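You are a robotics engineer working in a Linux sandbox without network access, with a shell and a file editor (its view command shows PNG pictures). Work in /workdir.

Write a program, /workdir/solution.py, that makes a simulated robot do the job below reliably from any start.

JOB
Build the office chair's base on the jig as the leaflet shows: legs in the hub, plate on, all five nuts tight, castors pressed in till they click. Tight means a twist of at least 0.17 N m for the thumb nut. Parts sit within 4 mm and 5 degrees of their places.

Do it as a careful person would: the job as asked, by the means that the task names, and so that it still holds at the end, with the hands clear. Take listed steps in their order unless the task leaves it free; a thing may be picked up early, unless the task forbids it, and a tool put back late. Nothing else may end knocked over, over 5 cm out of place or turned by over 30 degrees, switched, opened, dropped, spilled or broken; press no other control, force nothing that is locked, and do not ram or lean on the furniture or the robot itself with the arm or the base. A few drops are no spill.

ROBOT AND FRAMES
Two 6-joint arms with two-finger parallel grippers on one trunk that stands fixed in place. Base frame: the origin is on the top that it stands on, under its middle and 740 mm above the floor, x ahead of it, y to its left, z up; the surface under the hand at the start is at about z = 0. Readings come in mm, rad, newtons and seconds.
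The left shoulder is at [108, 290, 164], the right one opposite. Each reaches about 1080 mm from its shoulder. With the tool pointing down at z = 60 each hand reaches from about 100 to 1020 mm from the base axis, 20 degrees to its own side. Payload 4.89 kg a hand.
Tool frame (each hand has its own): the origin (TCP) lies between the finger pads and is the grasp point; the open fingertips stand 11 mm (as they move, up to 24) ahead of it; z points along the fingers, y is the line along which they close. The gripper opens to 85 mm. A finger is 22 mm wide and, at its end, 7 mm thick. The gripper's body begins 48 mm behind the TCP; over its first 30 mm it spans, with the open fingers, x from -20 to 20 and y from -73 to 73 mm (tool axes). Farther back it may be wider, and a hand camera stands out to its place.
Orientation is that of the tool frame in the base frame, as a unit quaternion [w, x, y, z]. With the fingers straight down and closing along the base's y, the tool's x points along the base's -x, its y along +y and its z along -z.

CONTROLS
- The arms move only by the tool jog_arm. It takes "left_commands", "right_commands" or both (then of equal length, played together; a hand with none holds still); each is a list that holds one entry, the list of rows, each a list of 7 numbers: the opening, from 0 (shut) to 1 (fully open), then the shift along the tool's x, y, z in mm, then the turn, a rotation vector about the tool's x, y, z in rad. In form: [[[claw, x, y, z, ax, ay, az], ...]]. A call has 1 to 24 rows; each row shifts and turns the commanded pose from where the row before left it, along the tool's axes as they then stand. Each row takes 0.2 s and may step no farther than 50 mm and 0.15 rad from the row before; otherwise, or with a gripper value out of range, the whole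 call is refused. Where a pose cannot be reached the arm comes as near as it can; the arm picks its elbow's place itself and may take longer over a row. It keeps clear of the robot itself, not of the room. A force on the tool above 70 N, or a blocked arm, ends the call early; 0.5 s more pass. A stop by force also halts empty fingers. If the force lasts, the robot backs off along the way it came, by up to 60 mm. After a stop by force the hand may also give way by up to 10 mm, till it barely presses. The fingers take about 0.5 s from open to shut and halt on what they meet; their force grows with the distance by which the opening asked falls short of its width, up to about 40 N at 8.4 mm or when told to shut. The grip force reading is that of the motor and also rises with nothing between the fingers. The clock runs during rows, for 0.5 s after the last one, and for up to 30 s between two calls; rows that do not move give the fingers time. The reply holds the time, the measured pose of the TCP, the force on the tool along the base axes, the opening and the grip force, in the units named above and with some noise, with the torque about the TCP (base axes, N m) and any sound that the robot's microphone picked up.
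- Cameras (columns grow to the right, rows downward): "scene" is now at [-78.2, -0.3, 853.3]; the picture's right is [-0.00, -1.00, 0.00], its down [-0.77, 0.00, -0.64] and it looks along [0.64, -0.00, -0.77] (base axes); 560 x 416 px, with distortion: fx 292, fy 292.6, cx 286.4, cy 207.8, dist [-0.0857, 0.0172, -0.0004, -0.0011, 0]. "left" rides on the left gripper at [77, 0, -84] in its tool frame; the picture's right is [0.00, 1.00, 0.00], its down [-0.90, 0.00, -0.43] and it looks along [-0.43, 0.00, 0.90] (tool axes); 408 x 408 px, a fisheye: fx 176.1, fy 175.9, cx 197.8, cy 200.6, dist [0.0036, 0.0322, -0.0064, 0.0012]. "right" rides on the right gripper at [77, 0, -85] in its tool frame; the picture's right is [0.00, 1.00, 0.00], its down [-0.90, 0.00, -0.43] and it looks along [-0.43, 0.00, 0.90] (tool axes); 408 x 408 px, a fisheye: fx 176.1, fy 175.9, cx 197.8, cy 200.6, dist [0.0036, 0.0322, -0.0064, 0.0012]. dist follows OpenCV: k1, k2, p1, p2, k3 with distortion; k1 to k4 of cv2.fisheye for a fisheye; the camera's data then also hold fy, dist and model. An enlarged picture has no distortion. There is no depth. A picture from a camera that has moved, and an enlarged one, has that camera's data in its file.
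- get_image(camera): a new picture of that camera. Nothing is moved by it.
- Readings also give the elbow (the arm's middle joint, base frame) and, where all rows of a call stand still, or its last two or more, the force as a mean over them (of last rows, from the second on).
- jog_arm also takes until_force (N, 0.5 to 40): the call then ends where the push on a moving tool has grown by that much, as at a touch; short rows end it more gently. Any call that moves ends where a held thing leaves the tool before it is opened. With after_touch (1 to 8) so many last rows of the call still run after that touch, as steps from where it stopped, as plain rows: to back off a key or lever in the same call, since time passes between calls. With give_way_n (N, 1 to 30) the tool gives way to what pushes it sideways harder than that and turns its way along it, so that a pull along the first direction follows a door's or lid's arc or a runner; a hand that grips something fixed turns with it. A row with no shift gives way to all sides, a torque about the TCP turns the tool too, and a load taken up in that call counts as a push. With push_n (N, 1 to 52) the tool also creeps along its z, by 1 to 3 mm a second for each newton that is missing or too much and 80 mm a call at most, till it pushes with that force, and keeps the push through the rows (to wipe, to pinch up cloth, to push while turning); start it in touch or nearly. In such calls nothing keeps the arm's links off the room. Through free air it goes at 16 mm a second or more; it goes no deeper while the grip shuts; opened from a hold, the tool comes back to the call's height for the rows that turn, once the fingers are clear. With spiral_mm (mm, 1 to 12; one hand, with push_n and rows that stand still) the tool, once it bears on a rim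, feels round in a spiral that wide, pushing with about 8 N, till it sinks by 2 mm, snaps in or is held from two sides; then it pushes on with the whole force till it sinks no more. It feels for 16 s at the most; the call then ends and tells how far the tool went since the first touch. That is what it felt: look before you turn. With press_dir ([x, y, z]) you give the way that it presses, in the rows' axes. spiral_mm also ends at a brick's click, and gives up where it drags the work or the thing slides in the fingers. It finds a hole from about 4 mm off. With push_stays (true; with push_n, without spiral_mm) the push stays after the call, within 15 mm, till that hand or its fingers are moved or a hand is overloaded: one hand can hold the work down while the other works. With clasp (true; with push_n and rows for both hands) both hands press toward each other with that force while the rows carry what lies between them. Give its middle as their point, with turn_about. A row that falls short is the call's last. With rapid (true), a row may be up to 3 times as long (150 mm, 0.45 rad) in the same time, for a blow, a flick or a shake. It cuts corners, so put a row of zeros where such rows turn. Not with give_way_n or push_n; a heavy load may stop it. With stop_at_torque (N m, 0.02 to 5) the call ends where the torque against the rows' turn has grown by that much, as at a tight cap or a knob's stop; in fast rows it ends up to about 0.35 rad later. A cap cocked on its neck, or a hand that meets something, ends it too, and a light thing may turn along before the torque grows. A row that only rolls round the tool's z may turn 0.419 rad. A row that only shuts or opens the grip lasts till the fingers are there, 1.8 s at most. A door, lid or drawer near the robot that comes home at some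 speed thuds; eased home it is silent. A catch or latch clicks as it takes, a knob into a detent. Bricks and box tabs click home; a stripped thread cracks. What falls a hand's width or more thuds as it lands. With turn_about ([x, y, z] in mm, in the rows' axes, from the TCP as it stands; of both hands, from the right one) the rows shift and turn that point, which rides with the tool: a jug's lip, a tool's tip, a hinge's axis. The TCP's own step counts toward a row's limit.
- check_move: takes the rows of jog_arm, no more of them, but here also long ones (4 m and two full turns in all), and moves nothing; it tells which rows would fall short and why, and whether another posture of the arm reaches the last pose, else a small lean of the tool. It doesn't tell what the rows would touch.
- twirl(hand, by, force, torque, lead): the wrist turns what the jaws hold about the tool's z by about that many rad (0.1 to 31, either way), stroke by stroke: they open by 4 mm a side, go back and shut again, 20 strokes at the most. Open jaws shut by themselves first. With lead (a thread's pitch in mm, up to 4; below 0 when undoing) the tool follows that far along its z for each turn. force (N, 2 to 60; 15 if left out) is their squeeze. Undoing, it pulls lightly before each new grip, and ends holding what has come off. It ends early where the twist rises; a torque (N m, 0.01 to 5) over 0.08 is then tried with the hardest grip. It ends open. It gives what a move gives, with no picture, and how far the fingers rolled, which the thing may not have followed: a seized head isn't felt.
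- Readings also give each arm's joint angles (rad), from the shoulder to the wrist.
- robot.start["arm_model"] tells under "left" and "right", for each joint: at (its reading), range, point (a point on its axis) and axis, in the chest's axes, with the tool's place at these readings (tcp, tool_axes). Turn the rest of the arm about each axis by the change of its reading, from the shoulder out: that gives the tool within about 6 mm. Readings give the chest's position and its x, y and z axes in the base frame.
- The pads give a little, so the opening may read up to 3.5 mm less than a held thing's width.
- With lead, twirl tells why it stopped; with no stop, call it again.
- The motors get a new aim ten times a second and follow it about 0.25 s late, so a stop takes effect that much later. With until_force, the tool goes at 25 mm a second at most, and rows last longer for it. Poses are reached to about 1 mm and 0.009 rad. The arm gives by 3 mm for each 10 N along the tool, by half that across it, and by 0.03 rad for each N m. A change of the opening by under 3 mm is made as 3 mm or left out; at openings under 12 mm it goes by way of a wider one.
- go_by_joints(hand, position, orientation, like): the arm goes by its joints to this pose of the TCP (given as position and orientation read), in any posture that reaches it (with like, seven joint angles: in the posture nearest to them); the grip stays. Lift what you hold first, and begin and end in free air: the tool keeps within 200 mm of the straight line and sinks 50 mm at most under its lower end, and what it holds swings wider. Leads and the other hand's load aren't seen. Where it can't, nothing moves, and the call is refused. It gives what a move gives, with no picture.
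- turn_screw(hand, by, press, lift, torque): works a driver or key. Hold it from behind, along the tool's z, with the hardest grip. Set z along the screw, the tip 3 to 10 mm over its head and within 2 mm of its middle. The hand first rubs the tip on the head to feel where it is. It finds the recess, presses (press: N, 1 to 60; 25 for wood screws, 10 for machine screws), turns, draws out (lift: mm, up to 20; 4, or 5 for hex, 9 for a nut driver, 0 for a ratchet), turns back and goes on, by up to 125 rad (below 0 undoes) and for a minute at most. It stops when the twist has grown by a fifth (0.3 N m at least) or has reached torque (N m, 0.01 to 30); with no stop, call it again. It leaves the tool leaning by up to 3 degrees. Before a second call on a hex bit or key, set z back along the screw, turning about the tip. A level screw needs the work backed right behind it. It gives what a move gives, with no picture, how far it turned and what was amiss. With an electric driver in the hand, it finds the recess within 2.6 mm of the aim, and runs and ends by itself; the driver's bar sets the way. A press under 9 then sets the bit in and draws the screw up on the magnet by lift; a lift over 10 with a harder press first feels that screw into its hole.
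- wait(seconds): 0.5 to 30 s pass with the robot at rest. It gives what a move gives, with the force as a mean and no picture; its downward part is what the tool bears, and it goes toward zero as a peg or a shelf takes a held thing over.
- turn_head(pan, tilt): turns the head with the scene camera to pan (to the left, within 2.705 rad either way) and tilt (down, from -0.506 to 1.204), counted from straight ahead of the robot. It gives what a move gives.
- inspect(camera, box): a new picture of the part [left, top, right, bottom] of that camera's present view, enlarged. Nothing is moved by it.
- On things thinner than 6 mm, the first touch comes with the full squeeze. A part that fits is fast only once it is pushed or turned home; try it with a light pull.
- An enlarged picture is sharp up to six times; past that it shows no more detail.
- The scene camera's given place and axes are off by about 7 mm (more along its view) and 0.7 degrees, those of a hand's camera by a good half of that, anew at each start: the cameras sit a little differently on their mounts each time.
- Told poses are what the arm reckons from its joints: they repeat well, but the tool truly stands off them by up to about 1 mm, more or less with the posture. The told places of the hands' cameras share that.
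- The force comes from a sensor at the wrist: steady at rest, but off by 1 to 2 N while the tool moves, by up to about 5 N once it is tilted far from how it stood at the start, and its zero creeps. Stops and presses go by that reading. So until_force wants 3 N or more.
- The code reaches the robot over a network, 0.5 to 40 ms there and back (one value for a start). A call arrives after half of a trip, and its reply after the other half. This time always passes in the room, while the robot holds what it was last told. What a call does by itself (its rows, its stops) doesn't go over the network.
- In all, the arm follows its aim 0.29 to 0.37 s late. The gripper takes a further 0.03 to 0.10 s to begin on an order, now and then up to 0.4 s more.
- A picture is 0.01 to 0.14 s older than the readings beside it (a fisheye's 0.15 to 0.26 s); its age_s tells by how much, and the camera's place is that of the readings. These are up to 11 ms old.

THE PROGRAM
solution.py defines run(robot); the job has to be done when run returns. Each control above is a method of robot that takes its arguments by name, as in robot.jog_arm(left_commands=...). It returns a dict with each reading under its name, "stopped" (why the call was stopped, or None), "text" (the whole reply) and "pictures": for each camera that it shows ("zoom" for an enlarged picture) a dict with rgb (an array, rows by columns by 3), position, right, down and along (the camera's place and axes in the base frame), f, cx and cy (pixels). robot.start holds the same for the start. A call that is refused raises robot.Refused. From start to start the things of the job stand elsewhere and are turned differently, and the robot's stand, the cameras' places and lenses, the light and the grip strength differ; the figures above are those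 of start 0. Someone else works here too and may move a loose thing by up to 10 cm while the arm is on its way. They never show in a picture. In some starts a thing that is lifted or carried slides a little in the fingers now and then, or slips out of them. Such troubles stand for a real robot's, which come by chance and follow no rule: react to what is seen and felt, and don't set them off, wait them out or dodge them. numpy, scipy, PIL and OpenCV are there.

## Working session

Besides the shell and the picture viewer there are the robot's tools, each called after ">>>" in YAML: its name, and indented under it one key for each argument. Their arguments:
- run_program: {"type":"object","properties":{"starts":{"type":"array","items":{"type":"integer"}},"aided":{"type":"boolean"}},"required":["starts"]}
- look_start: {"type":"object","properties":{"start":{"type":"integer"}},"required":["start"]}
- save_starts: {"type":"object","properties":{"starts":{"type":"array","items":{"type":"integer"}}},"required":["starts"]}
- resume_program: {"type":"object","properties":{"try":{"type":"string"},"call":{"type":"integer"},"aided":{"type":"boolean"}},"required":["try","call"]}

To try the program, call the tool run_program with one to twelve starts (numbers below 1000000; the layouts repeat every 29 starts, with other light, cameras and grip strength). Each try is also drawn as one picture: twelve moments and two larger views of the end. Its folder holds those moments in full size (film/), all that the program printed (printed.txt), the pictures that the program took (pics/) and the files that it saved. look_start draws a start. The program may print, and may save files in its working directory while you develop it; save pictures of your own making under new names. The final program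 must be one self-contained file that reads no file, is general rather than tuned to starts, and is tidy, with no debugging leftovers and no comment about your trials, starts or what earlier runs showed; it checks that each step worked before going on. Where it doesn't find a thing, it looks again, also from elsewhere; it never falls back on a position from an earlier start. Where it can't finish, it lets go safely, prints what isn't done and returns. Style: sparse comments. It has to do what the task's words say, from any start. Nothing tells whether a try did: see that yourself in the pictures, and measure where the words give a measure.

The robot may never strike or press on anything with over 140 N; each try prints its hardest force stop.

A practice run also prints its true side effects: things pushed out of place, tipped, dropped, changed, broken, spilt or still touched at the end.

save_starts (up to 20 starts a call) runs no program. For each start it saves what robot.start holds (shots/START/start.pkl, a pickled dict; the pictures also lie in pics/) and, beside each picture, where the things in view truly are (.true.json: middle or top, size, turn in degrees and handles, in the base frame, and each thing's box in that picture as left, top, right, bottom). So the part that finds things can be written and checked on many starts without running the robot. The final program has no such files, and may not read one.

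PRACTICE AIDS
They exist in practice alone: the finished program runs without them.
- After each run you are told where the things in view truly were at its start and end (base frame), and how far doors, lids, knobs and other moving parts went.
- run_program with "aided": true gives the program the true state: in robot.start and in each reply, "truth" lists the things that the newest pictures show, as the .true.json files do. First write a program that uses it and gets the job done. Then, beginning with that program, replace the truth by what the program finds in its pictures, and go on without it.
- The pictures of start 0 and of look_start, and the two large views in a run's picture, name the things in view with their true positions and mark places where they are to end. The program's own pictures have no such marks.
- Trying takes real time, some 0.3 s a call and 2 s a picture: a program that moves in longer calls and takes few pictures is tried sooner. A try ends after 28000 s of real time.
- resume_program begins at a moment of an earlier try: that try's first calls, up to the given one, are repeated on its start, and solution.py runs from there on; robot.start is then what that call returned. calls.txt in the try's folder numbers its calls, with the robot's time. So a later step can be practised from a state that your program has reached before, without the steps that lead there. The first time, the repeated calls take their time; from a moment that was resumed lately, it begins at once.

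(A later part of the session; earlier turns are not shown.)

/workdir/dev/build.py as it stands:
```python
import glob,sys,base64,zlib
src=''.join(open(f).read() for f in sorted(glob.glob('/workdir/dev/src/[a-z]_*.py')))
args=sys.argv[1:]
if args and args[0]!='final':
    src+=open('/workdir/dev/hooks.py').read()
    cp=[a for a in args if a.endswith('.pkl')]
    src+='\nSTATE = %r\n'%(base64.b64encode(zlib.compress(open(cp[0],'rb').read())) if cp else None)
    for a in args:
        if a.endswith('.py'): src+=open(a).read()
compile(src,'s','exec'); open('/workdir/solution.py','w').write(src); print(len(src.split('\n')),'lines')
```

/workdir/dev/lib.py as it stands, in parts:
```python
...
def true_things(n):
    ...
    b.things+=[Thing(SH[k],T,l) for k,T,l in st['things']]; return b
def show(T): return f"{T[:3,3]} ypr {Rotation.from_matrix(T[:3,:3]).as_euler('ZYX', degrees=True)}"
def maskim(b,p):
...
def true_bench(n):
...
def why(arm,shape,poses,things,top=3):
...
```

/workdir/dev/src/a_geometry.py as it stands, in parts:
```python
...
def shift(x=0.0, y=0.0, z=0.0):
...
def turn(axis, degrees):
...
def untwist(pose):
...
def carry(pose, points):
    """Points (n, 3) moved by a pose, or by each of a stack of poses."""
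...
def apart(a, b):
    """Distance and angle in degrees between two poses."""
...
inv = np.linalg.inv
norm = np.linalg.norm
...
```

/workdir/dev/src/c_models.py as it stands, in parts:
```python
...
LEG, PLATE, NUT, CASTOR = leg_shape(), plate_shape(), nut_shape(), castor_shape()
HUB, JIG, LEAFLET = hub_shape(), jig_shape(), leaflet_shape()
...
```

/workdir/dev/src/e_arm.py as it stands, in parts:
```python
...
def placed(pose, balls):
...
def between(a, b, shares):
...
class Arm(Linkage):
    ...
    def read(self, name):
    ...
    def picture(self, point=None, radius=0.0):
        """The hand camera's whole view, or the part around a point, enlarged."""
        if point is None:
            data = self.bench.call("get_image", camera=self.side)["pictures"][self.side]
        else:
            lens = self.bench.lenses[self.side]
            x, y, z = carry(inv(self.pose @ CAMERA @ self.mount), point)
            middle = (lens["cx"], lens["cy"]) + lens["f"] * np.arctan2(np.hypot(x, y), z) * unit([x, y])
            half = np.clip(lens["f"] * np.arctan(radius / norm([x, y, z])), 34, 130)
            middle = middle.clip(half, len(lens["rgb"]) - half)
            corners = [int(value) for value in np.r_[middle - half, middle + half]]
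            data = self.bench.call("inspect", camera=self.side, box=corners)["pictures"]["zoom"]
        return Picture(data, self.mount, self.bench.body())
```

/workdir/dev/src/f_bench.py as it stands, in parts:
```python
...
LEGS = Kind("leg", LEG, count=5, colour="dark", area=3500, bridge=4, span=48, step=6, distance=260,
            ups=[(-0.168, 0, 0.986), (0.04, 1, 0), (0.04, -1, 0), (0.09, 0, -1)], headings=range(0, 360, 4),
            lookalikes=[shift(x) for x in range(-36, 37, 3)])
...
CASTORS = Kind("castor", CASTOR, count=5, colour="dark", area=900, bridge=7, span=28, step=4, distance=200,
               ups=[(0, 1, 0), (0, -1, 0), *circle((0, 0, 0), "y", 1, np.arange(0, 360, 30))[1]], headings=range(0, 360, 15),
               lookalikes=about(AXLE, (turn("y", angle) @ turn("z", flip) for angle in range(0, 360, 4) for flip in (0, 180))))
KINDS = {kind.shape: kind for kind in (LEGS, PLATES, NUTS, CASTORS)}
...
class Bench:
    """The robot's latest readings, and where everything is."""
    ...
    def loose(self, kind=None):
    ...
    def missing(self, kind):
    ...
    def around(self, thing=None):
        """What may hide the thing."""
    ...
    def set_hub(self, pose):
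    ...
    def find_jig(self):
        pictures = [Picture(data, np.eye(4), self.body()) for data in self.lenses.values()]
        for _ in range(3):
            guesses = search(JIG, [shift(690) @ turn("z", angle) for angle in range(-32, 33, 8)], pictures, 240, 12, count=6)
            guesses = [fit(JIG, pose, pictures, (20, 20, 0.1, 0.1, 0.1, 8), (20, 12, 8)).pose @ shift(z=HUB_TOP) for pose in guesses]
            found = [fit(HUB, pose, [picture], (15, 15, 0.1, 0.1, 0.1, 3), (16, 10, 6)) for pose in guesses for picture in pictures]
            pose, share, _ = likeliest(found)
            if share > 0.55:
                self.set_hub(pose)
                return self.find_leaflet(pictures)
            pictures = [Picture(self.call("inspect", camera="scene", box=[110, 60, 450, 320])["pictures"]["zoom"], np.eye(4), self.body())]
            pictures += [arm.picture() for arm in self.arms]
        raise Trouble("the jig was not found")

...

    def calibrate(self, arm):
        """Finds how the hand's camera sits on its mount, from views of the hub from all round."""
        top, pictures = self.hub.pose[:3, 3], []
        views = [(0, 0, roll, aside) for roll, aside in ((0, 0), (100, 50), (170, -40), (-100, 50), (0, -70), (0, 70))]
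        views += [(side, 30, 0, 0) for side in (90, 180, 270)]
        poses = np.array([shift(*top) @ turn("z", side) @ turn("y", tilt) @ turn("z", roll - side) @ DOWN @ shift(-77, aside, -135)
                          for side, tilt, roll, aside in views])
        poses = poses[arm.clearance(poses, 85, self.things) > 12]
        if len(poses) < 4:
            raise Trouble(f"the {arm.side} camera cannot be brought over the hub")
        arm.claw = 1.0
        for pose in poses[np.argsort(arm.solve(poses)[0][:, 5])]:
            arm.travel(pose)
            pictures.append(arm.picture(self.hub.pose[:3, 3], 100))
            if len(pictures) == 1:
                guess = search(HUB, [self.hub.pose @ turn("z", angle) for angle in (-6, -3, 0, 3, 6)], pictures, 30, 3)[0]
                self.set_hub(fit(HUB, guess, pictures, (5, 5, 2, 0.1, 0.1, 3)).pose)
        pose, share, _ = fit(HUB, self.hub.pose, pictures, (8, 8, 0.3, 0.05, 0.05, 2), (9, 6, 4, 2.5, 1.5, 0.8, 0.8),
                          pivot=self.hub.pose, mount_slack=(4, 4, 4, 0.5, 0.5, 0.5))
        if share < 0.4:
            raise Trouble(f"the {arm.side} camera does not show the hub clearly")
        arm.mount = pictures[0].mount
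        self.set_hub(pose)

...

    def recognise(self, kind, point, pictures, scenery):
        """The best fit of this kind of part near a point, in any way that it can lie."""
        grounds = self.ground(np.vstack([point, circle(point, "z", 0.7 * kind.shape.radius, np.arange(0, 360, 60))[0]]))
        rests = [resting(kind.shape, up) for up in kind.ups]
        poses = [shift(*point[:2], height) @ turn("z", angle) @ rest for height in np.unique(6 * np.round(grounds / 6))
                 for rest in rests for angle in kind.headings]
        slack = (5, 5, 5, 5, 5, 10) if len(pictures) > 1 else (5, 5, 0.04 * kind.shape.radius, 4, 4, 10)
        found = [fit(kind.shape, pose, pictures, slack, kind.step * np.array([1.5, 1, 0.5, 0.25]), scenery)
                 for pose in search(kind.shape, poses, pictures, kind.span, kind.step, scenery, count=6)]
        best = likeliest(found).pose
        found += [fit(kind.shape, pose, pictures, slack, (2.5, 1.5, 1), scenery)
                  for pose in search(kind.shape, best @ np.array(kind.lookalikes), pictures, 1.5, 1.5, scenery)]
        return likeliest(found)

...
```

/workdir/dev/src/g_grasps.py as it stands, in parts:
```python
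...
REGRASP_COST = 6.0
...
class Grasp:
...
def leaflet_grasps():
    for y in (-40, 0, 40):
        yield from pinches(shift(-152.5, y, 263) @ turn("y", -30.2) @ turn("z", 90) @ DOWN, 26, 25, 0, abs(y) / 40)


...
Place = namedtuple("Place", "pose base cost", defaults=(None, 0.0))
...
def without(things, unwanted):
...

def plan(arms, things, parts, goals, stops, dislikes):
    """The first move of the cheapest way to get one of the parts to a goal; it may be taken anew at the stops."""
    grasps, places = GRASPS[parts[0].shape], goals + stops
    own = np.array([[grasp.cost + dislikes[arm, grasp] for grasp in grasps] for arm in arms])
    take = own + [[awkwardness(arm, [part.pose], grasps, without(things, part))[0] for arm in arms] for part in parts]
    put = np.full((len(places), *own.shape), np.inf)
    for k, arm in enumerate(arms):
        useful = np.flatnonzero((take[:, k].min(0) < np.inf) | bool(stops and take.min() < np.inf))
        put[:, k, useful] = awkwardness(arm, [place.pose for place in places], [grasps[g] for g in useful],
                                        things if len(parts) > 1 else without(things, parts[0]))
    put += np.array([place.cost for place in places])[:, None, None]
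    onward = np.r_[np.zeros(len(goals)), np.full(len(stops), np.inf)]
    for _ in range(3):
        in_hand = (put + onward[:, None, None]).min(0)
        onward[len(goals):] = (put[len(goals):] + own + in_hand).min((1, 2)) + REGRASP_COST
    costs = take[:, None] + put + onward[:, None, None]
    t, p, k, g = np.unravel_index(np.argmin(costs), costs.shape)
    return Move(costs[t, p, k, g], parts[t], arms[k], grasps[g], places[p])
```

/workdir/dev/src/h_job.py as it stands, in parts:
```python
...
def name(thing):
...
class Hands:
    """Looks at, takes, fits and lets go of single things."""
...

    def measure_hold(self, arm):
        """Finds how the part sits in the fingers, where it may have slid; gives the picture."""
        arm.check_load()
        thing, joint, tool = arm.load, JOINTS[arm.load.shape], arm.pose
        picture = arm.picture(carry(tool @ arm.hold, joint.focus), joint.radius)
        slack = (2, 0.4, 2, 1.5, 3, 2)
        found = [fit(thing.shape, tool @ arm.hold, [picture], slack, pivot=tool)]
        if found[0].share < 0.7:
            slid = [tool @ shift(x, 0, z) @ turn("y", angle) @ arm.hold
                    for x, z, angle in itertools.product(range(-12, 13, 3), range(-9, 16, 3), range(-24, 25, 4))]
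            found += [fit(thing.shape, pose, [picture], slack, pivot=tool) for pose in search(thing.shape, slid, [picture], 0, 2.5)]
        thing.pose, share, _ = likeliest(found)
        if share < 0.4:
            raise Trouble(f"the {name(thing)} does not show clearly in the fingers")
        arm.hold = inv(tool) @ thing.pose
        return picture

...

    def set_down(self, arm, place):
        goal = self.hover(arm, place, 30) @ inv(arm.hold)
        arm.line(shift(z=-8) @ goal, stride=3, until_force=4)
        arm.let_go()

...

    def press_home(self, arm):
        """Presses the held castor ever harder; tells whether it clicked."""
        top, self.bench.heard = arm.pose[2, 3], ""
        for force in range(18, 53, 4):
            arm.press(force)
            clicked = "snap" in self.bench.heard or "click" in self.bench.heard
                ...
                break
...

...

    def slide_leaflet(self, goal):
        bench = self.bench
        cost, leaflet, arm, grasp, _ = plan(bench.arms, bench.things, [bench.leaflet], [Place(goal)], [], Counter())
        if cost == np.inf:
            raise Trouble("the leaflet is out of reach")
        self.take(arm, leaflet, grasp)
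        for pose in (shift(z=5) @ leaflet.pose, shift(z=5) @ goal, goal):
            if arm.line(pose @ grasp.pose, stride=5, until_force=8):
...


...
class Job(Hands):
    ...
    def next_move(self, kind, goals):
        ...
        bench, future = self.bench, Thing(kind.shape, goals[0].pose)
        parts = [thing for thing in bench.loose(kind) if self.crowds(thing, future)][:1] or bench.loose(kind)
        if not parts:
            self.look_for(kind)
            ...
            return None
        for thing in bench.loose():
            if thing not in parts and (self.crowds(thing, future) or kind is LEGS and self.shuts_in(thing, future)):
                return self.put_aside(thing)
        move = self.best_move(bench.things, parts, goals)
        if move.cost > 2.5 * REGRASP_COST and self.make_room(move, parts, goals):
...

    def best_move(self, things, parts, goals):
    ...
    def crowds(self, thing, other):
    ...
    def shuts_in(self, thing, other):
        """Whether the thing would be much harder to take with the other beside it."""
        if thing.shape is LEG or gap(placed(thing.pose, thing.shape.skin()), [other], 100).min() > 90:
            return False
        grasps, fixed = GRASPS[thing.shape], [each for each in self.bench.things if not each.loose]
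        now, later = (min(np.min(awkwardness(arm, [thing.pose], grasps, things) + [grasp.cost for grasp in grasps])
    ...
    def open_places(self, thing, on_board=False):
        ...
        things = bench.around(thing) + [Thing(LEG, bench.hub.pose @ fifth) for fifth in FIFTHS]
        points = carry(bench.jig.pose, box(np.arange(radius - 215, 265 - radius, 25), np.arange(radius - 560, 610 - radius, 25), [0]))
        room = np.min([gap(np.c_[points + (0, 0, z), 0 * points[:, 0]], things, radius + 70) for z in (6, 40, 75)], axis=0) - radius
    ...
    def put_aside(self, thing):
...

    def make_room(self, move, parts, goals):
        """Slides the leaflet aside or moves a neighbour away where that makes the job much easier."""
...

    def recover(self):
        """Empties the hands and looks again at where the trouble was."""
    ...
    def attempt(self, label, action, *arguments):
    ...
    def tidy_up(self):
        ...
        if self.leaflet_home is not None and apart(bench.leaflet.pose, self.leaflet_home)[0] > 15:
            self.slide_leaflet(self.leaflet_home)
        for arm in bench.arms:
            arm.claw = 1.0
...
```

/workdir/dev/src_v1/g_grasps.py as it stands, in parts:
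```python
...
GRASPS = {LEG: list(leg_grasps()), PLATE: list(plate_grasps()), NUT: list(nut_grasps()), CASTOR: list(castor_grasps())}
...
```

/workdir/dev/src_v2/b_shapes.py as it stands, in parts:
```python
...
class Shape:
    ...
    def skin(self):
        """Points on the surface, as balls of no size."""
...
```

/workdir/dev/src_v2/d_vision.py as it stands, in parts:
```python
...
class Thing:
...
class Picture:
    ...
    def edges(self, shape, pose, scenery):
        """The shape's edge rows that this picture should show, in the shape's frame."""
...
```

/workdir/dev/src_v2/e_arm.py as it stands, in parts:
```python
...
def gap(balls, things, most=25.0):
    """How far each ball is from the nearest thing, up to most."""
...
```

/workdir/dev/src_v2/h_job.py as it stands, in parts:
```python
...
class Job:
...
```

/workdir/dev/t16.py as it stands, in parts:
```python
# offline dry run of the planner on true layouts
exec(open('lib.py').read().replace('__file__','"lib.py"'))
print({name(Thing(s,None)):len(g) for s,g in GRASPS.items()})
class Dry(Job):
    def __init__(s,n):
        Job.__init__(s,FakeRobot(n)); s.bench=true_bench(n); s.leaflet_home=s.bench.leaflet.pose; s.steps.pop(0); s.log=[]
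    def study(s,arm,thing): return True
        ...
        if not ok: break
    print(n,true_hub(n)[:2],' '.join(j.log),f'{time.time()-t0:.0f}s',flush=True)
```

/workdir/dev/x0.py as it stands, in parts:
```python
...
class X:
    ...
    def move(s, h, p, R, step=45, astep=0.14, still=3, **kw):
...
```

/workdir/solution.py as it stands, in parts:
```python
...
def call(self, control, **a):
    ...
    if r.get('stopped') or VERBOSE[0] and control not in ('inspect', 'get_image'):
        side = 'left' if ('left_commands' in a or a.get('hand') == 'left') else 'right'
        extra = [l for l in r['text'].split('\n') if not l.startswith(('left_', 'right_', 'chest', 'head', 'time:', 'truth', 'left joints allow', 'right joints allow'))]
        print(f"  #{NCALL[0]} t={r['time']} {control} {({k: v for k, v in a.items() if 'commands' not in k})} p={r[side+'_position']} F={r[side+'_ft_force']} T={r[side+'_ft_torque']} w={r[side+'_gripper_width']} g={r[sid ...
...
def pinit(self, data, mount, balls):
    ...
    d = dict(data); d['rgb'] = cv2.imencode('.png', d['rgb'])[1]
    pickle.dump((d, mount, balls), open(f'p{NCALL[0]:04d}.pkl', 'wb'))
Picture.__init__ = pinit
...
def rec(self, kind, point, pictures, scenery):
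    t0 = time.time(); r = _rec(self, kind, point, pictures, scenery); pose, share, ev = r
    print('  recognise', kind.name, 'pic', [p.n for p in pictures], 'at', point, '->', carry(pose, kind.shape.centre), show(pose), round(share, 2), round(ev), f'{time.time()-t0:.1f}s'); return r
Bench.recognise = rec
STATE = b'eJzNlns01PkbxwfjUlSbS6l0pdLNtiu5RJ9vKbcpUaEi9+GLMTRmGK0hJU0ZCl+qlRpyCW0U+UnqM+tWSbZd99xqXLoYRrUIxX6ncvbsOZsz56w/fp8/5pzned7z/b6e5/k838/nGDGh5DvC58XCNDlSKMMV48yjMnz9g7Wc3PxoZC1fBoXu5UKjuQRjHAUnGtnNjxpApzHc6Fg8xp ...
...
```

```bash
cd /workdir/dev; tail -n 5 o1.txt; cat > t17.py <<'E'
__name__='x'
exec(open('t16.py').read())
for n in map(int,sys.argv[1:]):
    j=Dry(n); b=j.bench
    for st in j.steps:
        if not j.attempt(*st): break
    print(n,' '.join(j.log)); H=b.hub.pose
    for t in b.loose(CASTORS):
        print('  ',show(inv(b.jig.pose)@t.pose),'centre',carry(inv(b.jig.pose),t.centre))
        if len(b.loose(CASTORS))<2: why(b.left,CASTOR,[t.pose],without(b.things,t),4)
    print([ (t['centre'],t['yaw'],t['tilt']) for t in true_things(n) if 'castor' in t['name']])
E
export OMP_NUM_THREADS=1 OPENBLAS_NUM_THREADS=1; python3 t17.py 4 12 17 13 2>&1 | cut -c1-260
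```

```text
5 [665. -55.] Rle0 | Rle0 | Rle0 | Rle2 | Rle1 | Lcl0 | Lth0 | Lth0 | Lth0 | Lth0 | Lth0 | LEAF-80[r1] Lca11 Lca1 | Lca10 Rca0 | Lca11 Lca0 | Lca12 Rca0 | Lca14>table Lca4 | 23s
castor 5: there is no way to take a castor to its seat
6 [765.  -5.] Rle0 | Rle0 | Rle1 | Rle2 | Rle0 | Lcl0 | Lth0 | Lth0 | Lth0 | Lth0 | Lth0 | LEAF-120[r1] Lca14 Lca5 | Lca10 Rca0 | Lca4 | Lca12 Lca0 | | 20s
7 [765.  -5.] Rle0 | Rle0 | Rle1 | Rle2 | Rle0 | Lcl0 | Lth0 | Lth0 | Lth0 | Lth0 | Lth1 | LEAF-160[r1] Lca13 Lca4 | Lca10 Rca0 | Lca5 | Lca10 Lca0 | Lca13>table Lca4 | 20s
8 [665. -55.] Rle0 | Rle0 | Rle0 | Rle2 | Rle6 | Lcl0 | Lth0 | Lth0 | Lth0 | Lth3 | Lth4 | LEAF-40[r1] Lca11 Lca2 | Lca10 Rca0 | Lca5 | Lca17>table Lca10 Rca0 | Lca12>table Lca4 | 18s
{'leg': 55, 'clamp plate': 180, 'thumb nut': 240, 'castor': 270, 'leaflet': 6}
castor 5: there is no way to take a castor to its seat
4 Rle0 Rle0 Rle0 Rle2 Rle0 Lcl0 Lth0 Lth0 Lth0 Lth1 Lth2 LEAF-80[l1] Lca13 Lca4 Lca10 Rca0 Lca11>table Lca4 Lca17>table Lca10 Rca0
   [ 72.48 293.83  24.  ] ypr [48.  0. 90.] centre [100. 296.  24.]
   left 53 reachable
      -6.0 w 53.5 z [-0.39 -0.31 -0.87] q [-0.08  1.11  0.63  1.29  1.29 -2.63] [('jig', 'hand', -6, (0, 35))]
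      -6.3 w 53.5 z [-0.2  -0.16 -0.97] q [-0.04  0.94  0.95  1.68  1.42 -2.54] [('jig', 'hand', -6, (0, 35)), ('castor', 'hand', -6, (0, 48))]
      -7.3 w 53.5 z [-0.39 -0.31 -0.87] q [-0.08  1.11  0.63  1.29  1.29  0.52] [('jig', 'hand', -6, (0, 1)), ('castor', 'hand', -7, (0, 51))]
      -10.9 w 53.5 z [-0.25 -0.06 -0.97] q [-0.01  0.99  0.86  1.59  1.52 -2.93] [('jig', 'hand', -10, (0, 34)), ('castor', 'hand', -11, (0, 48))]
[([350.0, 299.0, 24.0], -127.0, 90), ([463.0, 457.0, 24.0], 4.0, 90), ([742.0, 469.0, 24.0], 103.0, 90), ([815.0, 291.0, 24.0], 48.0, 90), ([924.0, 172.0, 24.0], 83.0, 90)]
castor 5: there is no way to take a castor to its seat
12 Rle0 Rle0 Rle0 Rle1 Rle0 Lcl0 Lth0 Lth0 Lth1 Lth0 Lth0 Rca12 Rca3 Lca12 Rca0 Lca11>table Lca4 Rca9
   [ 34.6  292.37  24.  ] ypr [-54.   0.  90.] centre [ 31. 265.  24.]
   left 85 reachable
      -1.4 w 55 z [-0.  0. -1.] q [0.19 0.7  1.4  2.09 1.57 2.66] [('castor', 'hand', -1, (0, 48))]
      -1.4 w 55 z [-0.  0. -1.] q [ 0.19  0.7   1.4   2.09  1.57 -0.49] [('castor', 'hand', -1, (0, 48))]
      -1.4 w 55 z [-0. -0. -1.] q [ 0.19  0.7   1.4   2.09  1.57 -0.22] [('castor', 'hand', -1, (0, 48))]
      -1.4 w 55 z [-0. -0. -1.] q [0.19 0.7  1.4  2.09 1.57 0.04] [('castor', 'hand', -1, (0, 48))]
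[([376.0, 251.0, 24.0], 72.0, 90), ([556.0, 168.0, 24.0], 148.0, 90), ([746.0, 160.0, 24.0], -54.0, 90), ([918.0, 325.0, 24.0], 39.0, 90), ([930.0, 46.0, 24.0], 156.0, 90)]
castor 5: there is no way to take a castor to its seat
17 Rle0 Rle0 Rle1 Rle2 Rle0 Lcl0 Lth0 Lth0 Lth0 Lth1 Lth2 LEAF-80[l1] Lca1 Lca1 Lca6 Lca17>table Lca10 Lca0
   [131.8  277.91  24.  ] ypr [-84.   0.  90.] centre [115. 256.  24.]
   left 67 reachable
      -5.6 w 53.5 z [-0.34 -0.62 -0.71] q [-0.2   1.06  0.81  1.29  1.   -2.45] [('jig', 'hand', -3, (0, 51)), ('castor', 'hand', -6, (2, 39))]
      -8.4 w 53.5 z [-0.34 -0.62 -0.71] q [-0.2   1.06  0.81  1.29  1.    0.69] [('castor', 'hand', -8, (0, 51))]
      -11.1 w 53.5 z [-0.38 -0.33 -0.87] q [-0.11  1.05  0.76  1.37  1.28  0.54] [('castor', 'hand', -11, (0, 48))]
      -11.1 w 53.5 z [-0.38 -0.33 -0.87] q [-0.11  1.05  0.76  1.37  1.28 -2.6 ] [('castor', 'hand', -11, (0, 48))]
[([580.0, 504.0, 24.0], -38.0, 90), ([606.0, 229.0, 27.0], -109.0, 30), ([830.0, 301.0, 24.0], -84.0, 90), ([897.0, 164.0, 27.0], -135.0, 30), ([916.0, 287.0, 24.0], 18.0, 90)]
leg 4: no leg could be brought to its seat
13 Rle2 Rle3 LEAF40[r4] Rle4 Rca3>table Rca1>table Rca1>table Rca1>table Rca1>table Rca1>table Rca1>table Rca1>table Rca1>table Rca1>table
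   [-325.39  447.25   24.  ] ypr [-136.    0.   90.] centre [-353.  447.   24.]
   [-184.66  529.35   24.  ] ypr [-4.  0. 90.] centre [-166.  509.   24.]
   [-186.73 -292.7    24.  ] ypr [ 0.  0. 90.] centre [-166.7 -311.7   24. ]
   [-15.32 257.99  24.  ] ypr [67.  0. 90.] centre [ 10. 269.  24.]
   [118.14 247.66  24.  ] ypr [23.  0. 90.] centre [144. 238.  24.]
[([262.0, 342.0, 24.0], -136.0, 90), ([449.0, 404.0, 24.0], -4.0, 90), ([458.0, 92.0, 24.0], -144.0, 90), ([625.0, 164.0, 24.0], 67.0, 90), ([759.0, 133.0, 24.0], 23.0, 90)]
```

```bash
cd /workdir/dev; cat > ed.py <<'E'
def sub(f,a,b):
    f='/workdir/dev/src/'+f; s=open(f).read(); assert s.count(a)==1,(f,s.count(a),a); open(f,'w').write(s.replace(a,b))
def between_(f,a,b,new):
    f='/workdir/dev/src/'+f; s=open(f).read(); i=s.index(a); j=s.index(b,i); open(f,'w').write(s[:i]+new+s[j:])
E
python3 - <<'E'
from ed import *
J='h_job.py'
sub('g_grasps.py','''    for y in (-40, 0, 40):''','''    for y in range(-160, 161, 40):''')
sub('g_grasps.py','26, 25, 0, abs(y) / 40)','26, 25, 0, abs(y) / 50)')
sub(J,'''        parts = [thing for thing in bench.loose(kind) if self.crowds(thing, future)][:1] or bench.loose(kind)
''','''        hindering = [thing for thing in bench.loose() if self.crowds(thing, future)]
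        hindering += [thing for thing in bench.loose() if thing not in hindering and self.shuts_in(thing, future)]
        parts = [thing for thing in hindering if thing.shape is kind.shape][:1] or bench.loose(kind)
''')
sub(J,'''        for thing in bench.loose():
            if thing not in parts and (self.crowds(thing, future) or kind is LEGS and self.shuts_in(thing, future)):
                return self.put_aside(thing)
''','''        for thing in hindering:
            if thing not in parts:
                return self.put_aside(thing)
''')
sub(J,'''        if thing.shape is LEG or gap(placed(thing.pose, thing.shape.skin()), [other], 100).min() > 90:
            return False
''','''        if gap(placed(thing.pose, thing.shape.skin()), [other], 130).min() > 120:
            return False
''')
sub(J,'np.arange(radius - 215,','np.arange(radius - 195,')
between_(J,'    def make_room','    def recover','''    def in_the_way(self, goal):
        """The things that the leaflet would run into if it were slid to the goal."""
        leaflet = self.bench.leaflet
        swept = placed(between(leaflet.pose, goal, np.linspace(0, 1, 12)), np.c_[LEAFLET.edges[:, :3], 0 * LEAFLET.edges[:, 0]])
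        return [thing for thing in self.bench.around(leaflet)
                if gap(swept.reshape(-1, 4), [thing]).min() < min(5, gap(swept[0], [thing]).min() - 1)]

    def move_leaflet(self, goal):
        for thing in self.in_the_way(goal):
            if thing in self.bench.loose():
                self.put_aside(thing)
        self.slide_leaflet(goal)

    def make_room(self, move, parts, goals):
        """Slides the leaflet aside or moves a neighbour away where that makes the job much easier."""
        bench = self.bench
        others = without(bench.things, bench.leaflet)
        least, best, best_pose = self.best_move(others, parts, goals).cost, move.cost - REGRASP_COST, None
        for x, y in sorted(itertools.product((0, -25), range(-200, 201, 40)), key=lambda step: abs(step[1]) - 9 * step[0]):
            if best < least + 2 or least == np.inf or x and best_pose is not None:
                break
            pose = shift(*bench.jig.pose[:3, :2] @ (x, y)) @ self.leaflet_home
            met = self.in_the_way(pose)
            if all(thing.loose for thing in met):
                cost = self.best_move([*others, Thing(LEAFLET, pose)], parts, goals).cost + 3 * len(met)
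                if cost < best - 1:
                    best, best_pose = cost, pose
        if best_pose is not None:
            self.move_leaflet(best_pose)
            return True
        if move.cost == np.inf:
            points = np.array([goals[0].pose[:3, 3], *(part.centre for part in parts)])
            neighbours = [thing for thing in bench.loose() if thing not in parts]
            for thing in sorted(neighbours, key=lambda thing: norm(points - thing.centre, axis=1).min())[:4]:
                if self.best_move(without(bench.things, thing), parts, goals).cost < np.inf:
                    self.put_aside(thing)
                    return True
        return False

''')
sub(J,'''            self.slide_leaflet(self.leaflet_home)
''','''            self.move_leaflet(self.leaflet_home)
''')
sub(J,'(shift(z=5) @ leaflet.pose, shift(z=5) @ goal, goal)','(shift(z=4) @ leaflet.pose, shift(z=4) @ goal, goal)')
E
sed -i 's/s.log.append(f.LEAF{(inv(s.leaflet_home)@goal)\[1,3\]:.0f}/s.log.append(f'"'"'LEAF{(goal-s.leaflet_home)[0,3]:.0f},{(goal-s.leaflet_home)[1,3]:.0f}/' t16.py
python3 - <<'E'
s=open('/workdir/dev/t16.py').read()
s=s.replace("s.steps.pop(0); s.log=[]","s.steps.pop(0); s.log=[]; r=np.random.default_rng(n+SEED)\n        for t in s.bench.loose(CASTORS):\n            if abs(t.pose[2,1])>.9 and r.random()<.5: t.pose=t.pose@shift(*CASTOR.centre)@turn('x',180)@shift(*-CASTOR.centre)")
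s=s.replace("class Dry","SEED=int(os.environ.get('SEED',0))\nclass Dry")
s=s.replace("    print(n,true_hub","    j.move_leaflet(j.leaflet_home) if apart(j.leaflet_home,j.bench.leaflet.pose)[0]>15 else 0\n    print(n,true_hub")
open('/workdir/dev/t16.py','w').write(s)
E
export OMP_NUM_THREADS=1 OPENBLAS_NUM_THREADS=1; timeout 560 python3 t16.py 0 1 2 3 4 5 6 7 8 > o1.txt 2>&1 & timeout 560 python3 t16.py 9 10 11 12 13 14 15 16 17 > o2.txt 2>&1; wait; cat o1.txt o2.txt
```

```text
{'leg': 55, 'clamp plate': 180, 'thumb nut': 240, 'castor': 270, 'leaflet': 18}
0 [665.  95.] Lle1 | Rle0 | Rle6 | Rle2 | Rle0 | Lcl1 | Lth0 | Lth0 | Lth0 | Lth0 | Lth2 | LEAF0,-80[l2] Lca4 | Lca4 | Lca17>table Lca6 | Lca6 | Lca17>table Lca10 Lca0 | LEAF0,0[l2] 16s
1 [615. -55.] Rle0 | Rle1 | LEAF0,120[linf] Rle0 | Rle2 | Rle0 | Lcl0 | Lth0 | Lth0 | Lth0 | Lth0 | Lca4>table Lth0 | Lca6 | Lca10 Rca0 | Lca10 Lca0 | Lca11 Rca0 | Lca11>table Lca4 | LEAF0,0[linf] 15s
2 [615.  45.] Rle0 | Rle0 | Rle0 | Rle2 | Rle0 | Lcl0 | Lth0 | Lth0 | Lth0 | Lth0 | Lth1 | Lca6 | Lca6 | Lca6 | Lca12 Lca0 | Lca13>table Lca4 | 10s
3 [665.  45.] Rle0 | Rle0 | Rle0 | Rle2 | Rle0 | Lcl0 | Lth0 | Lth0 | Lth0 | Lth1 | Lth6 | LEAF0,-40[l3] Lca11>table Lca4 | Lca10 Rca0 | Lca11 Lca0 | Rca12 Lca0 | Lca14>table Lca4 | LEAF0,0[l3] 19s
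4 [715.  -5.] Rle0 | Rle0 | Rle0 | Rle2 | Rle0 | Lcl0 | Lth0 | Lth0 | Lth0 | Lth1 | Lth2 | LEAF0,-80[l1] Lca13 Lca4 | Lca10 Rca0 | Lca20>table Lca10 Lca0 | Lca13>table Rca5 | Lca12>table Lca4 | LEAF0,0[l1] 24s
5 [665. -55.] Rle0 | Rle0 | Rle0 | Rle2 | Rle1 | Lcl0 | Lth0 | Lth0 | Lth0 | Lth0 | Lth0 | LEAF0,-80[r1] Lca11 Lca1 | Lca10 Rca0 | Lca10 Lca0 | Lca11 Rca0 | Lca14>table Lca4 | LEAF0,0[r1] 22s
6 [765.  -5.] Rle0 | Rle0 | Rle1 | Rle2 | Rle0 | Lcl0 | Lth0 | Lth0 | Lth0 | Lth0 | Lth0 | LEAF0,-120[r1] Lca14 Lca5 | Lca10 Rca0 | Lca19>table Lca9 | Lca10 Lca0 | Lca5 | LEAF0,0[r1] 22s
7 [765.  -5.] Rle0 | Rle0 | Rle1 | Rle2 | Rle0 | Lcl0 | Lth0 | Lth0 | Lth0 | Lth0 | Lth1 | LEAF0,-160[r1] Lca13 Lca4 | Lca10 Rca0 | Lca6 | Lca20>table Lca10 Lca0 | Lca14>table Lca4 | LEAF0,0[r1] 22s
8 [665. -55.] Rle0 | Rle0 | Rle0 | Rle2 | Rle6 | Lcl0 | Lth0 | Lth0 | Lth0 | Lth4 | Lth4 | LEAF0,-40[r1] Lca11 Lca2 | Lca10 Rca0 | Lca10 Lca0 | Lca17>table Lca10 Rca0 | Lca12>table Lca4 | LEAF0,0[r1] 19s
{'leg': 55, 'clamp plate': 180, 'thumb nut': 240, 'castor': 270, 'leaflet': 18}
9 [715.  45.] Rle0 | Rle0 | Rle1 | Rle2 | Rle0 | Lcl0 | Lth0 | Lth0 | Lth0 | Lth0 | Lth0 | LEAF0,-80[l1] Lca11 Lca1 | Lca12 Rca0 | Lca10 | Lca13 Lca0 | Lca16>table Lca7 | LEAF0,0[l1] 21s
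10 [665.  45.] Lca4>table Rle0 | Rle0 | Rle0 | Rle2 | Rle0 | Lcl10 | Lth0 | Lth0 | Lth0 | Lth0 | Lth0 | Rca2 | Lca1 | Lca11>table Lca4 | Lca14 Lca0 | Lca12>table Lca4 | 11s
11 [665.  45.] Rle0 | Rle0 | Rle1 | Rle2 | Rle0 | Lcl0 | Lth0 | Lth0 | Lth0 | Lth0 | Lth0 | LEAF0,40[l1] Rca3 | Lca10 Rca0 | Lca11 Lca0 | Lca12>table Lca5 | LEAF0,0[l1] Lca7 | 14s
12 [ 715. -105.] Rle0 | Rle0 | Rle0 | Rle1 | Rle0 | Lcl0 | Lth0 | Lth0 | Lth1 | Lth0 | Lth0 | Lca12 Rca3 | Lca12 Rca0 | Lca12 Lca0 | Lca17>table Lca10 Rca0 | Lca14>table Lca4 | 17s
13 [ 615. -105.] Rle2 | Rle3 | LEAF0,-200[linf] Rle2 | Rle7 | Lth0>table Lth0>table LEAF0,80[l5] Rle0 | Lcl0 | Lth0 | Lth0 | Lth0 | Lth0 | Lth0 | LEAF0,0[r4] Lca4 | Rca11 Rca0 | Lca8 | Lca12 Rca0 | Lca12>table Lca4 | 19s
14 [665.  45.] Rle0 | Rle0 | Rle1 | Rle2 | Rle0 | Lcl0 | Lth0 | Lth0 | Lth0 | Lth0 | Lth1 | LEAF0,-40[l2] Lca4 | Lca10 Rca0 | Lca6 | Lca10 Lca0 | Lca15>table Lca5 | LEAF0,0[l2] 14s
15 [615.  -5.] Rle0 | Rle0 | Rle0 | Rle2 | Rle0 | Lcl0 | Lth0 | Lth0 | Lth1 | Lth1 | Lth4 | Lca4 | Lca10 Rca0 | Lca16>table Lca6 | Rca14>table Rca4 | Lca11>table Lca4 | 14s
16 [665.  -5.] Rle0 | Rle0 | Rle0 | Rle2 | Rle0 | Lcl0 | Lth0 | Lth0 | Lth0 | Lth0 | Lth0 | LEAF0,40[l2] Rca5 | Lca10 Rca0 | Lca11 Lca0 | Lca15>table Rca4 | LEAF0,-40[l3] Lca13>table Lca4 | LEAF0,0[r3] 17s
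17 [715.  45.] Rle0 | Rle0 | Rle1 | Rle2 | Rle0 | Lcl0 | Lth0 | Lth0 | Lth0 | Lth1 | Lth1 | LEAF0,-80[l1] Lca1 | Lca1 | Lca6 | Lca17>table Lca10 Lca0 | Lca10 | LEAF0,0[l1] 12s
```

```bash
cd /workdir/dev; python3 - <<'E'
from ed import *
J='h_job.py'
sub('g_grasps.py','''    for y in range(-160, 161, 40):''','''    for y, tilt in itertools.product(range(-160, 161, 40), (-30, 0, 30)):''')
sub('g_grasps.py','26, 25, 0, abs(y) / 50)','26, 25, tilt, abs(y) / 50 + abs(tilt) / 30)')
sub(J,'''            if all(thing.loose for thing in met):
''','''            if all(thing.loose for thing in met) and self.leaflet_move(pose).cost < np.inf:
''')
sub(J,'''    def slide_leaflet(self, goal):
        bench = self.bench
        cost, leaflet, arm, grasp, _ = plan(bench.arms, bench.things, [bench.leaflet], [Place(goal)], [], Counter())
''','''    def leaflet_move(self, goal):
        return plan(self.bench.arms, self.bench.things, [self.bench.leaflet], [Place(goal)], [], Counter())

    def slide_leaflet(self, goal):
        cost, leaflet, arm, grasp, _ = self.leaflet_move(goal)
''')
E
export OMP_NUM_THREADS=1 OPENBLAS_NUM_THREADS=1; python3 t16.py 1 13; cat > t18.py <<'E'
exec(open('lib.py').read().replace('__file__','"lib.py"'))
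for n in (1,13):
    b=true_bench(n); print(show(b.leaflet.pose))
    for dy in (0,120):
        for a in b.arms: why(a,LEAFLET,[shift(0,dy)@b.leaflet.pose],without(b.things,b.leaflet),2)
E
python3 t18.py
```

```text
{'leg': 55, 'clamp plate': 180, 'thumb nut': 240, 'castor': 270, 'leaflet': 54}
1 [615. -55.] Rle0 | Rle1 | LEAF0,120[r4] Rle0 | Rle2 | Rle0 | Lcl0 | Lth0 | Lth0 | Lth0 | Lth0 | Lca4>table Lth0 | Lca6 | Lca10 Rca0 | Lca10 Lca0 | Lca11 Rca0 | Lca11>table Lca4 | LEAF0,0[r4] 15s
13 [ 615. -105.] Rle2 | Rle3 | LEAF0,-200[l3] Rle2 | Rle7 | Lth0>table Lth0>table LEAF0,80[l3] Rle0 | Lcl0 | Lth0 | Lth0 | Lth0 | Lth0 | Lth0 | LEAF0,0[r3] Lca4 | Rca11 Rca0 | Lca8 | Lca12 Rca0 | Lca12>table Lca4 | 19s
[ 348.2  -148.67   -0.3 ] ypr [ 0.49  0.23 -0.12]
   left 43 reachable
      20.0 w 26 z [ 0.5   0.   -0.87] q [1.35 0.48 1.3  1.9  2.08 2.9 ] []
      20.0 w 26 z [ 0.5   0.   -0.87] q [ 1.35  0.48  1.3   1.9   2.08 -0.24] []
   right 36 reachable
      17.0 w 26 z [ 0.43  0.5  -0.75] q [ 1.02 -0.34  2.4   2.78  1.67 -0.74] []
      17.0 w 26 z [ 0.43  0.5  -0.75] q [ 1.02 -0.34  2.4   2.78  1.67  2.4 ] []
   left 43 reachable
      20.0 w 26 z [ 0.43  0.5  -0.75] q [1.33 0.49 1.2  1.22 2.14 0.05] []
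      20.0 w 26 z [ 0.43  0.5  -0.75] q [1.31 0.39 1.35 1.28 2.14 0.03] []
   right 41 reachable
      20.0 w 26 z [ 0.44 -0.5  -0.75] q [1.33 0.44 1.28 1.26 2.15 0.03] []
      17.4 w 26 z [ 0.43  0.5  -0.75] q [ 1.02 -0.34  2.4   2.78  1.67 -0.74] []
[ 367.85 -123.88    0.03] ypr [-6.14 -0.01 -0.01]
   left 46 reachable
      20.0 w 26 z [ 0.5  -0.05 -0.86] q [1.34 0.44 1.37 2.   2.07 2.76] []
      20.0 w 26 z [ 0.5  -0.05 -0.86] q [ 1.34  0.44  1.37  2.    2.07 -0.38] []
   right 38 reachable
      20.0 w 26 z [ 0.49  0.45 -0.75] q [ 0.68 -0.78  2.58  2.52  1.53 -0.91] []
      20.0 w 26 z [ 0.49  0.45 -0.75] q [ 0.68 -0.78  2.58  2.52  1.53  2.23] []
   left 45 reachable
      20.0 w 26 z [ 0.49  0.45 -0.75] q [ 1.34  0.45  1.29  1.32  2.19 -0.06] []
      20.0 w 26 z [ 0.38 -0.54 -0.75] q [ 0.95 -0.3   2.38  2.81  1.57  2.27] []
   right 43 reachable
      20.0 w 26 z [ 0.49  0.45 -0.75] q [ 0.87 -0.59  2.52  2.66  1.65 -0.77] []
      20.0 w 26 z [ 0.49  0.45 -0.75] q [ 0.87 -0.59  2.52  2.66  1.65  2.37] []
```

```bash
cd /workdir/dev; cat > hooks.py <<'E'


# ---- dev hooks
import pickle, time, base64, zlib, sys, traceback
np.set_printoptions(precision=1, suppress=True, linewidth=220)
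_call = Bench.call
NCALL = [0]
VERBOSE = [False]
DEG = np.array([1, 1, 1, 57.3, 57.3, 57.3])
T0 = time.time()
def call(self, control, **a):
    try: r = _call(self, control, **a)
    finally: NCALL[0] += 1
    if r.get('stopped') or r.get('heard') or 'push_n' in a or control == 'twirl' or VERBOSE[0] and control not in ('inspect', 'get_image'):
        side = 'left' if ('left_commands' in a or a.get('hand') == 'left' or a.get('camera') == 'left') else 'right'
        extra = [l[:150] for l in r['text'].split('\n') if not l.startswith(('left_', 'right_', 'chest', 'head', 'time:', 'truth', 'left joints allow', 'right joints allow'))]
        extra = [l.replace('the force on the tool changed by as much as was asked', 'TOUCH').split('; the commanded')[0] for l in extra]
        g = self.reading
        print(f"    #{NCALL[0]} t={r['time']} {control} {({k: v for k, v in a.items() if 'commands' not in k and k != 'press_dir'})} p={g[side+'_position']} F={g[side+'_ft_force']} w={g[side+'_gripper_width']} g={g[side+'_grasp_force']} {extra}")
    return r
Bench.call = call
_pic = Picture.__init__
def pinit(self, data, mount, balls):
    _pic(self, data, mount, balls); self.n = NCALL[0]
    d = dict(data); d['rgb'] = cv2.imencode('.jpg', d['rgb'], [cv2.IMWRITE_JPEG_QUALITY, 98])[1]
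    pickle.dump((d, mount, balls), open(f'p{NCALL[0]:04d}.pkl', 'wb'))
Picture.__init__ = pinit
NAMES = {LEG: 'leg', PLATE: 'plate', NUT: 'nut', CASTOR: 'castor'}
ALLN = {**NAMES, HUB: 'hub', LEAFLET: 'leaflet', JIG: 'jig'}
def show(T): return f"{T[:3,3]} ypr {Rotation.from_matrix(T[:3,:3]).as_euler('ZYX', degrees=True)}"
def checkpoint(j, label):
    b = j.bench; parts = [t for t in b.things if t.shape in NAMES]
    st = dict(hub=b.hub.pose, leaflet=b.leaflet.pose, home=j.leaflet_home, left=len(j.steps), mounts=[a.mount for a in b.arms], n=NCALL[0],
              lenses={h: (b.lenses[h]['cx'], b.lenses[h]['cy'], b.lenses[h]['f']) for h in ('left', 'right')},
              things=[(NAMES[t.shape], t.pose, t.loose) for t in parts],
              dislikes=[(a.side, NAMES[s], k, j.dislikes[a, g]) for a in b.arms for s in NAMES for k, g in enumerate(GRASPS[s]) if j.dislikes[a, g]],
              arms=[(a.claw, a.aim, parts.index(a.load) if a.load in parts else None, a.hold) for a in b.arms])
    pickle.dump(st, open(f'cp_{label}.pkl', 'wb'))
def restore(j):
    b = j.bench; st = pickle.loads(zlib.decompress(base64.b64decode(STATE))); NCALL[0] = st['n']; shapes = {v: k for k, v in NAMES.items()}
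    b.set_hub(st['hub']); b.leaflet.pose = st['leaflet']; j.leaflet_home = st['home']; del j.steps[:len(j.steps) - st['left']]
    ts = [Thing(shapes[n], T, l) for n, T, l in st['things']]; b.things += ts
    b.lenses = {h: dict(cx=c[0], cy=c[1], f=c[2], rgb=range(408)) for h, c in st['lenses'].items()}
    for side, s, k, v in st['dislikes']: j.dislikes[getattr(b, side), GRASPS[shapes[s]][k]] = v
    for a, m, (claw, aim, load, hold) in zip(b.arms, st['mounts'], st['arms']):
        a.mount, a.claw, a.aim, a.hold = m, claw, aim, hold; a.load = None if load is None else ts[load]
        if a.load: a.grasp = Grasp(inv(hold), a.width, 0)
BENCH = [None]
def near(shape, pose):
    c = carry(pose, shape.centre); ts = [t for t in BENCH[0].reading.get('truth', []) if ALLN.get(shape, '?') in t['name']]
    if not ts: return ''
    t = min(ts, key=lambda t: norm(t['centre'] - c))
    return f"| est-true {c - t['centre']} yaw {t['yaw']} tilt {t['tilt']}"
_rec = Bench.recognise
def rec(self, kind, point, pictures, scenery):
    t0 = time.time(); r = _rec(self, kind, point, pictures, scenery); pose, share, ev = r
    print('    recognise', kind.name, [p.n for p in pictures], '->', show(pose), f'{share:.2f} {ev:.0f}', near(kind.shape, pose), f'{time.time()-t0:.1f}s'); return r
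Bench.recognise = rec
_fit = fit
def fit(shape, pose, pictures, *a, **k):
    r = _fit(shape, pose, pictures, *a, **k); f = sys._getframe(1)
    if f.f_code.co_name == '<listcomp>': f = f.f_back
    who = f.f_code.co_name
    if who in ('study', 'glance', 'measure_hold', 'hover', 'tighten', 'find_leaflet', 'calibrate', 'confirm'):
        step = untwist(inv(pose) @ r.pose) * DEG; step[:3] = carry(r.pose, shape.centre) - carry(pose, shape.centre)
        print('   ', who, ALLN[shape], [p.n for p in pictures], step, f'{r.share:.2f} {r.evidence:.0f}', near(shape, r.pose) if shape in NAMES else show(r.pose) if who != 'hover' else '')
    return r
def logged(cls, method, text=lambda *a: '', after=None):
    f = getattr(cls, method)
    def g(*a, **k):
        print(f'  {method} #{NCALL[0]}', text(*a)); r = f(*a, **k)
        if after: print('   ->', after(r, *a))
        return r
    setattr(cls, method, g)
def about_move(j):
    m = j.move
    return '' if m is None else f'cost {m.cost:.1f} w {m.grasp.width} g {show(m.grasp.pose)} to {"table" if m.place.base is None else "seat"} {show(m.place.pose)}'
logged(Hands, 'take', lambda j, arm, thing, grasp: f'{arm.side} {name(thing)} at {thing.centre} {about_move(j)}', lambda r, j, arm, *a: f'width {arm.width}')
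logged(Hands, 'insert', after=lambda r, j, arm, place: f'depth {untwist(inv(place.pose) @ arm.pose @ arm.hold) * DEG}')
for m in ('set_down', 'press_home', 'tighten', 'slide_leaflet'): logged(Hands, m)
logged(Hands, 'look_at', lambda j, p, d: f'{p} {d}')
logged(Job, 'put_aside', lambda j, t: f'{name(t)} {t.centre}')
logged(Job, 'make_room', lambda j, m, *a: f'cost {m.cost:.1f}')
_attempt = Job.attempt
def attempt(self, label, *a):
    checkpoint(self, label.replace(' ', '')); b = self.bench
    print(f'== {label} call {NCALL[0]} t={b.reading["time"]} real {time.time()-T0:.0f} missing', [b.missing(k) for k in KINDS.values()], flush=True)
    if STOP and label.startswith(STOP): return False
    return _attempt(self, label, *a)
Job.attempt = attempt
_init = Job.__init__
def init(self, robot):
    _init(self, robot); BENCH[0] = self.bench
    if STATE: restore(self)
Job.__init__ = init
STOP = None
E
cat > notwirl.py <<'E'
Hands.tighten = lambda *a: None
E
python3 build.py dev
```

```text
1688 lines
```

>>> run_program:
  starts: [0]
  aided: true

```text
start 0: the program ran to its end; ended at 2821 s after 955 calls; force stops 0; side effects: cb castor1 is still touched; picture: runs/021_start0/film.png
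truly, at the start (base frame, mm): base leg middle [790.0, -306.0, 17.0], turned 90.0 degrees; base leg middle [710.0, -306.0, 17.0], turned 90.0 degrees; base leg middle [630.0, -306.0, 17.0], turned 90.0 degrees; base leg middle [550.0, -306.0, 17.0], turned 90.0 degrees; base leg middle [470.0, -306.0, 17.0], turned 90.0 degrees; clamp plate middle [833.0, 612.0, 9.0], turned 4.0 degrees; twin-wheel castor middle [876.0, 476.0, 24.0], turned -68.0 degrees; thumb nut middle [632.0, 356.0, 11.0], turned -167.0 degrees; twin-wheel castor middle [308.0, 387.0, 24.0], turned -107.0 degrees; thumb nut middle [466.0, 577.0, 11.0], turned -141.0 degrees; twin-wheel castor middle [802.0, 313.0, 24.0], turned 127.0 degrees; thumb nut middle [502.0, 526.0, 11.0], turned -102.0 degrees; twin-wheel castor middle [681.0, 544.0, 24.0], turned -8.0 degrees; thumb nut middle [691.0, 346.0, 11.0], turned 41.0 degrees; twin-wheel castor middle [557.0, 368.0, 24.0], turned -153.0 degrees; thumb nut middle [446.0, 341.0, 11.0], turned -142.0 degrees
truly, at the end (base frame, mm): base leg middle [540.0, 186.0, 51.0], turned 144.0 degrees; base leg middle [713.0, -52.0, 51.0], turned -72.0 degrees; base leg middle [540.0, 4.0, 51.0], turned -144.0 degrees; base leg middle [820.0, 94.0, 51.0], turned 0.0 degrees; base leg middle [713.0, 243.0, 51.0], turned 72.0 degrees; clamp plate middle [664.0, 95.0, 70.0], turned -54.0 degrees; twin-wheel castor middle [750.0, 355.0, 102.0], turned 68.0 degrees; thumb nut middle [608.0, 95.0, 75.0], turned -43.0 degrees; twin-wheel castor middle [447.0, 254.0, 138.0], turned 144.0 degrees; thumb nut middle [647.0, 149.0, 75.0], turned -21.0 degrees; twin-wheel castor middle [749.0, -165.0, 102.0], turned -72.0 degrees; thumb nut middle [711.0, 129.0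, 75.0], turned 93.0 degrees; twin-wheel castor middle [938.0, 93.0, 102.0], turned -1.0 degrees; thumb nut middle [647.0, 41.0, 75.0], turned -24.0 degrees; twin-wheel castor middle [444.0, -65.0, 102.0], turned -144.0 degrees; thumb nut middle [711.0, 62.0, 75.0], turned 139.0 degrees
 held from two sides']
    measure_hold castor [933] [-0.1 -0.2  0.5 -0.2 -0.3  0.1] 0.72 32 | est-true [-0.9 -0.6  1.6] yaw 144.0 tilt 4
tidying up: the castor does not go into its seat
  insert #934 
    measure_hold castor [936] [-0.1  0.3 -0.   0.6 -0.3 -0.2] 0.71 31 | est-true [-1.2 -0.4  2.2] yaw 144.0 tilt 5
    hover leg [936] [ 0.3 -1.3  0.1  0.   0.  -0. ] 0.94 47 | est-true [-0.3 -0.6  1.9] yaw 144.0 tilt 0
    #938 t=2790.8 jog_arm {'until_force': 5} p=[454.0, 248.0, 147.7] F=[0.2, -0.2, 1.1] w=48.1 g=39.0 ['stopped in row 3 (left hand): TOUCH']
    #939 t=2796.8 jog_arm {'push_n': 11, 'spiral_mm': 4} p=[454.7, 247.2, 134.9] F=[0.5, -0.1, 0.3] w=48.1 g=39.0 ['the left tool went since the first touch: [0.9, -0.6, -12.8]', 'stopped in row 6 (left hand): it sank and bears again, or is held from two sides']
    measure_hold castor [940] [ 0.7 -0.3  0.  -0.4  0.9  0.3] 0.71 31 | est-true [-0.9 -1.2  2.2] yaw 144.0 tilt 4
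    measure_hold castor [943] [-0.6  0.1  0.2 -0.  -0.3 -0.1] 0.71 31 | est-true [-0.5 -0.6  1.9] yaw 144.0 tilt 6
    hover leg [943] [ 0.5 -1.4  0.1  0.   0.  -0.1] 0.93 46 | est-true [-0.1 -0.7  1.9] yaw 144.0 tilt 0
    #945 t=2802.8 jog_arm {'until_force': 5} p=[453.6, 247.9, 147.7] F=[0.2, 0.2, 1.5] w=48.1 g=39.8 ['stopped in row 4 (left hand): TOUCH']
    #946 t=2808.3 jog_arm {'push_n': 11, 'spiral_mm': 4} p=[456.0, 246.2, 137.6] F=[-0.8, 0.5, 1.9] w=48.1 g=39.5 ['the left tool went since the first touch: [1.9, -1.8, -10.1]', 'stopped in row 6 (left hand): it sank and bears again, or is held from two sides']
    measure_hold castor [947] [-0.1  0.1 -0.3  0.1 -0.2 -0.1] 0.73 34 | est-true [-0.7 -0.7  1.9] yaw 144.0 tilt 5
    measure_hold castor [950] [-0.1 -0.1  0.   0.  -0.  -0.1] 0.73 33 | est-true [-1.6 -1.1  1.4] yaw 144.0 tilt 5
    hover leg [950] [ 0.3 -1.5  0.1  0.   0.  -0. ] 0.95 47 | est-true [-0.3 -0.8  1.9] yaw 144.0 tilt 0
    #952 t=2814.0 jog_arm {'until_force': 5} p=[454.0, 247.8, 147.9] F=[0.6, 0.1, 0.7] w=48.1 g=39.0 ['stopped in row 3 (left hand): TOUCH']
    #953 t=2819.2 jog_arm {'push_n': 11, 'spiral_mm': 4} p=[455.8, 247.0, 136.7] F=[-0.8, 0.7, 0.5] w=48.1 g=39.3 ['the left tool went since the first touch: [1.8, -0.8, -11.0]', 'stopped in row 6 (left hand): it sank and bears again, or is held from two sides']
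    measure_hold castor [954] [ 0.6 -0.1  0.3  0.  -0.3 -0. ] 0.75 35 | est-true [-0.4 -1.3  2.2] yaw 144.0 tilt 4
tidying up: the castor does not go into its seat
Not done: castor 5, tidying up
```

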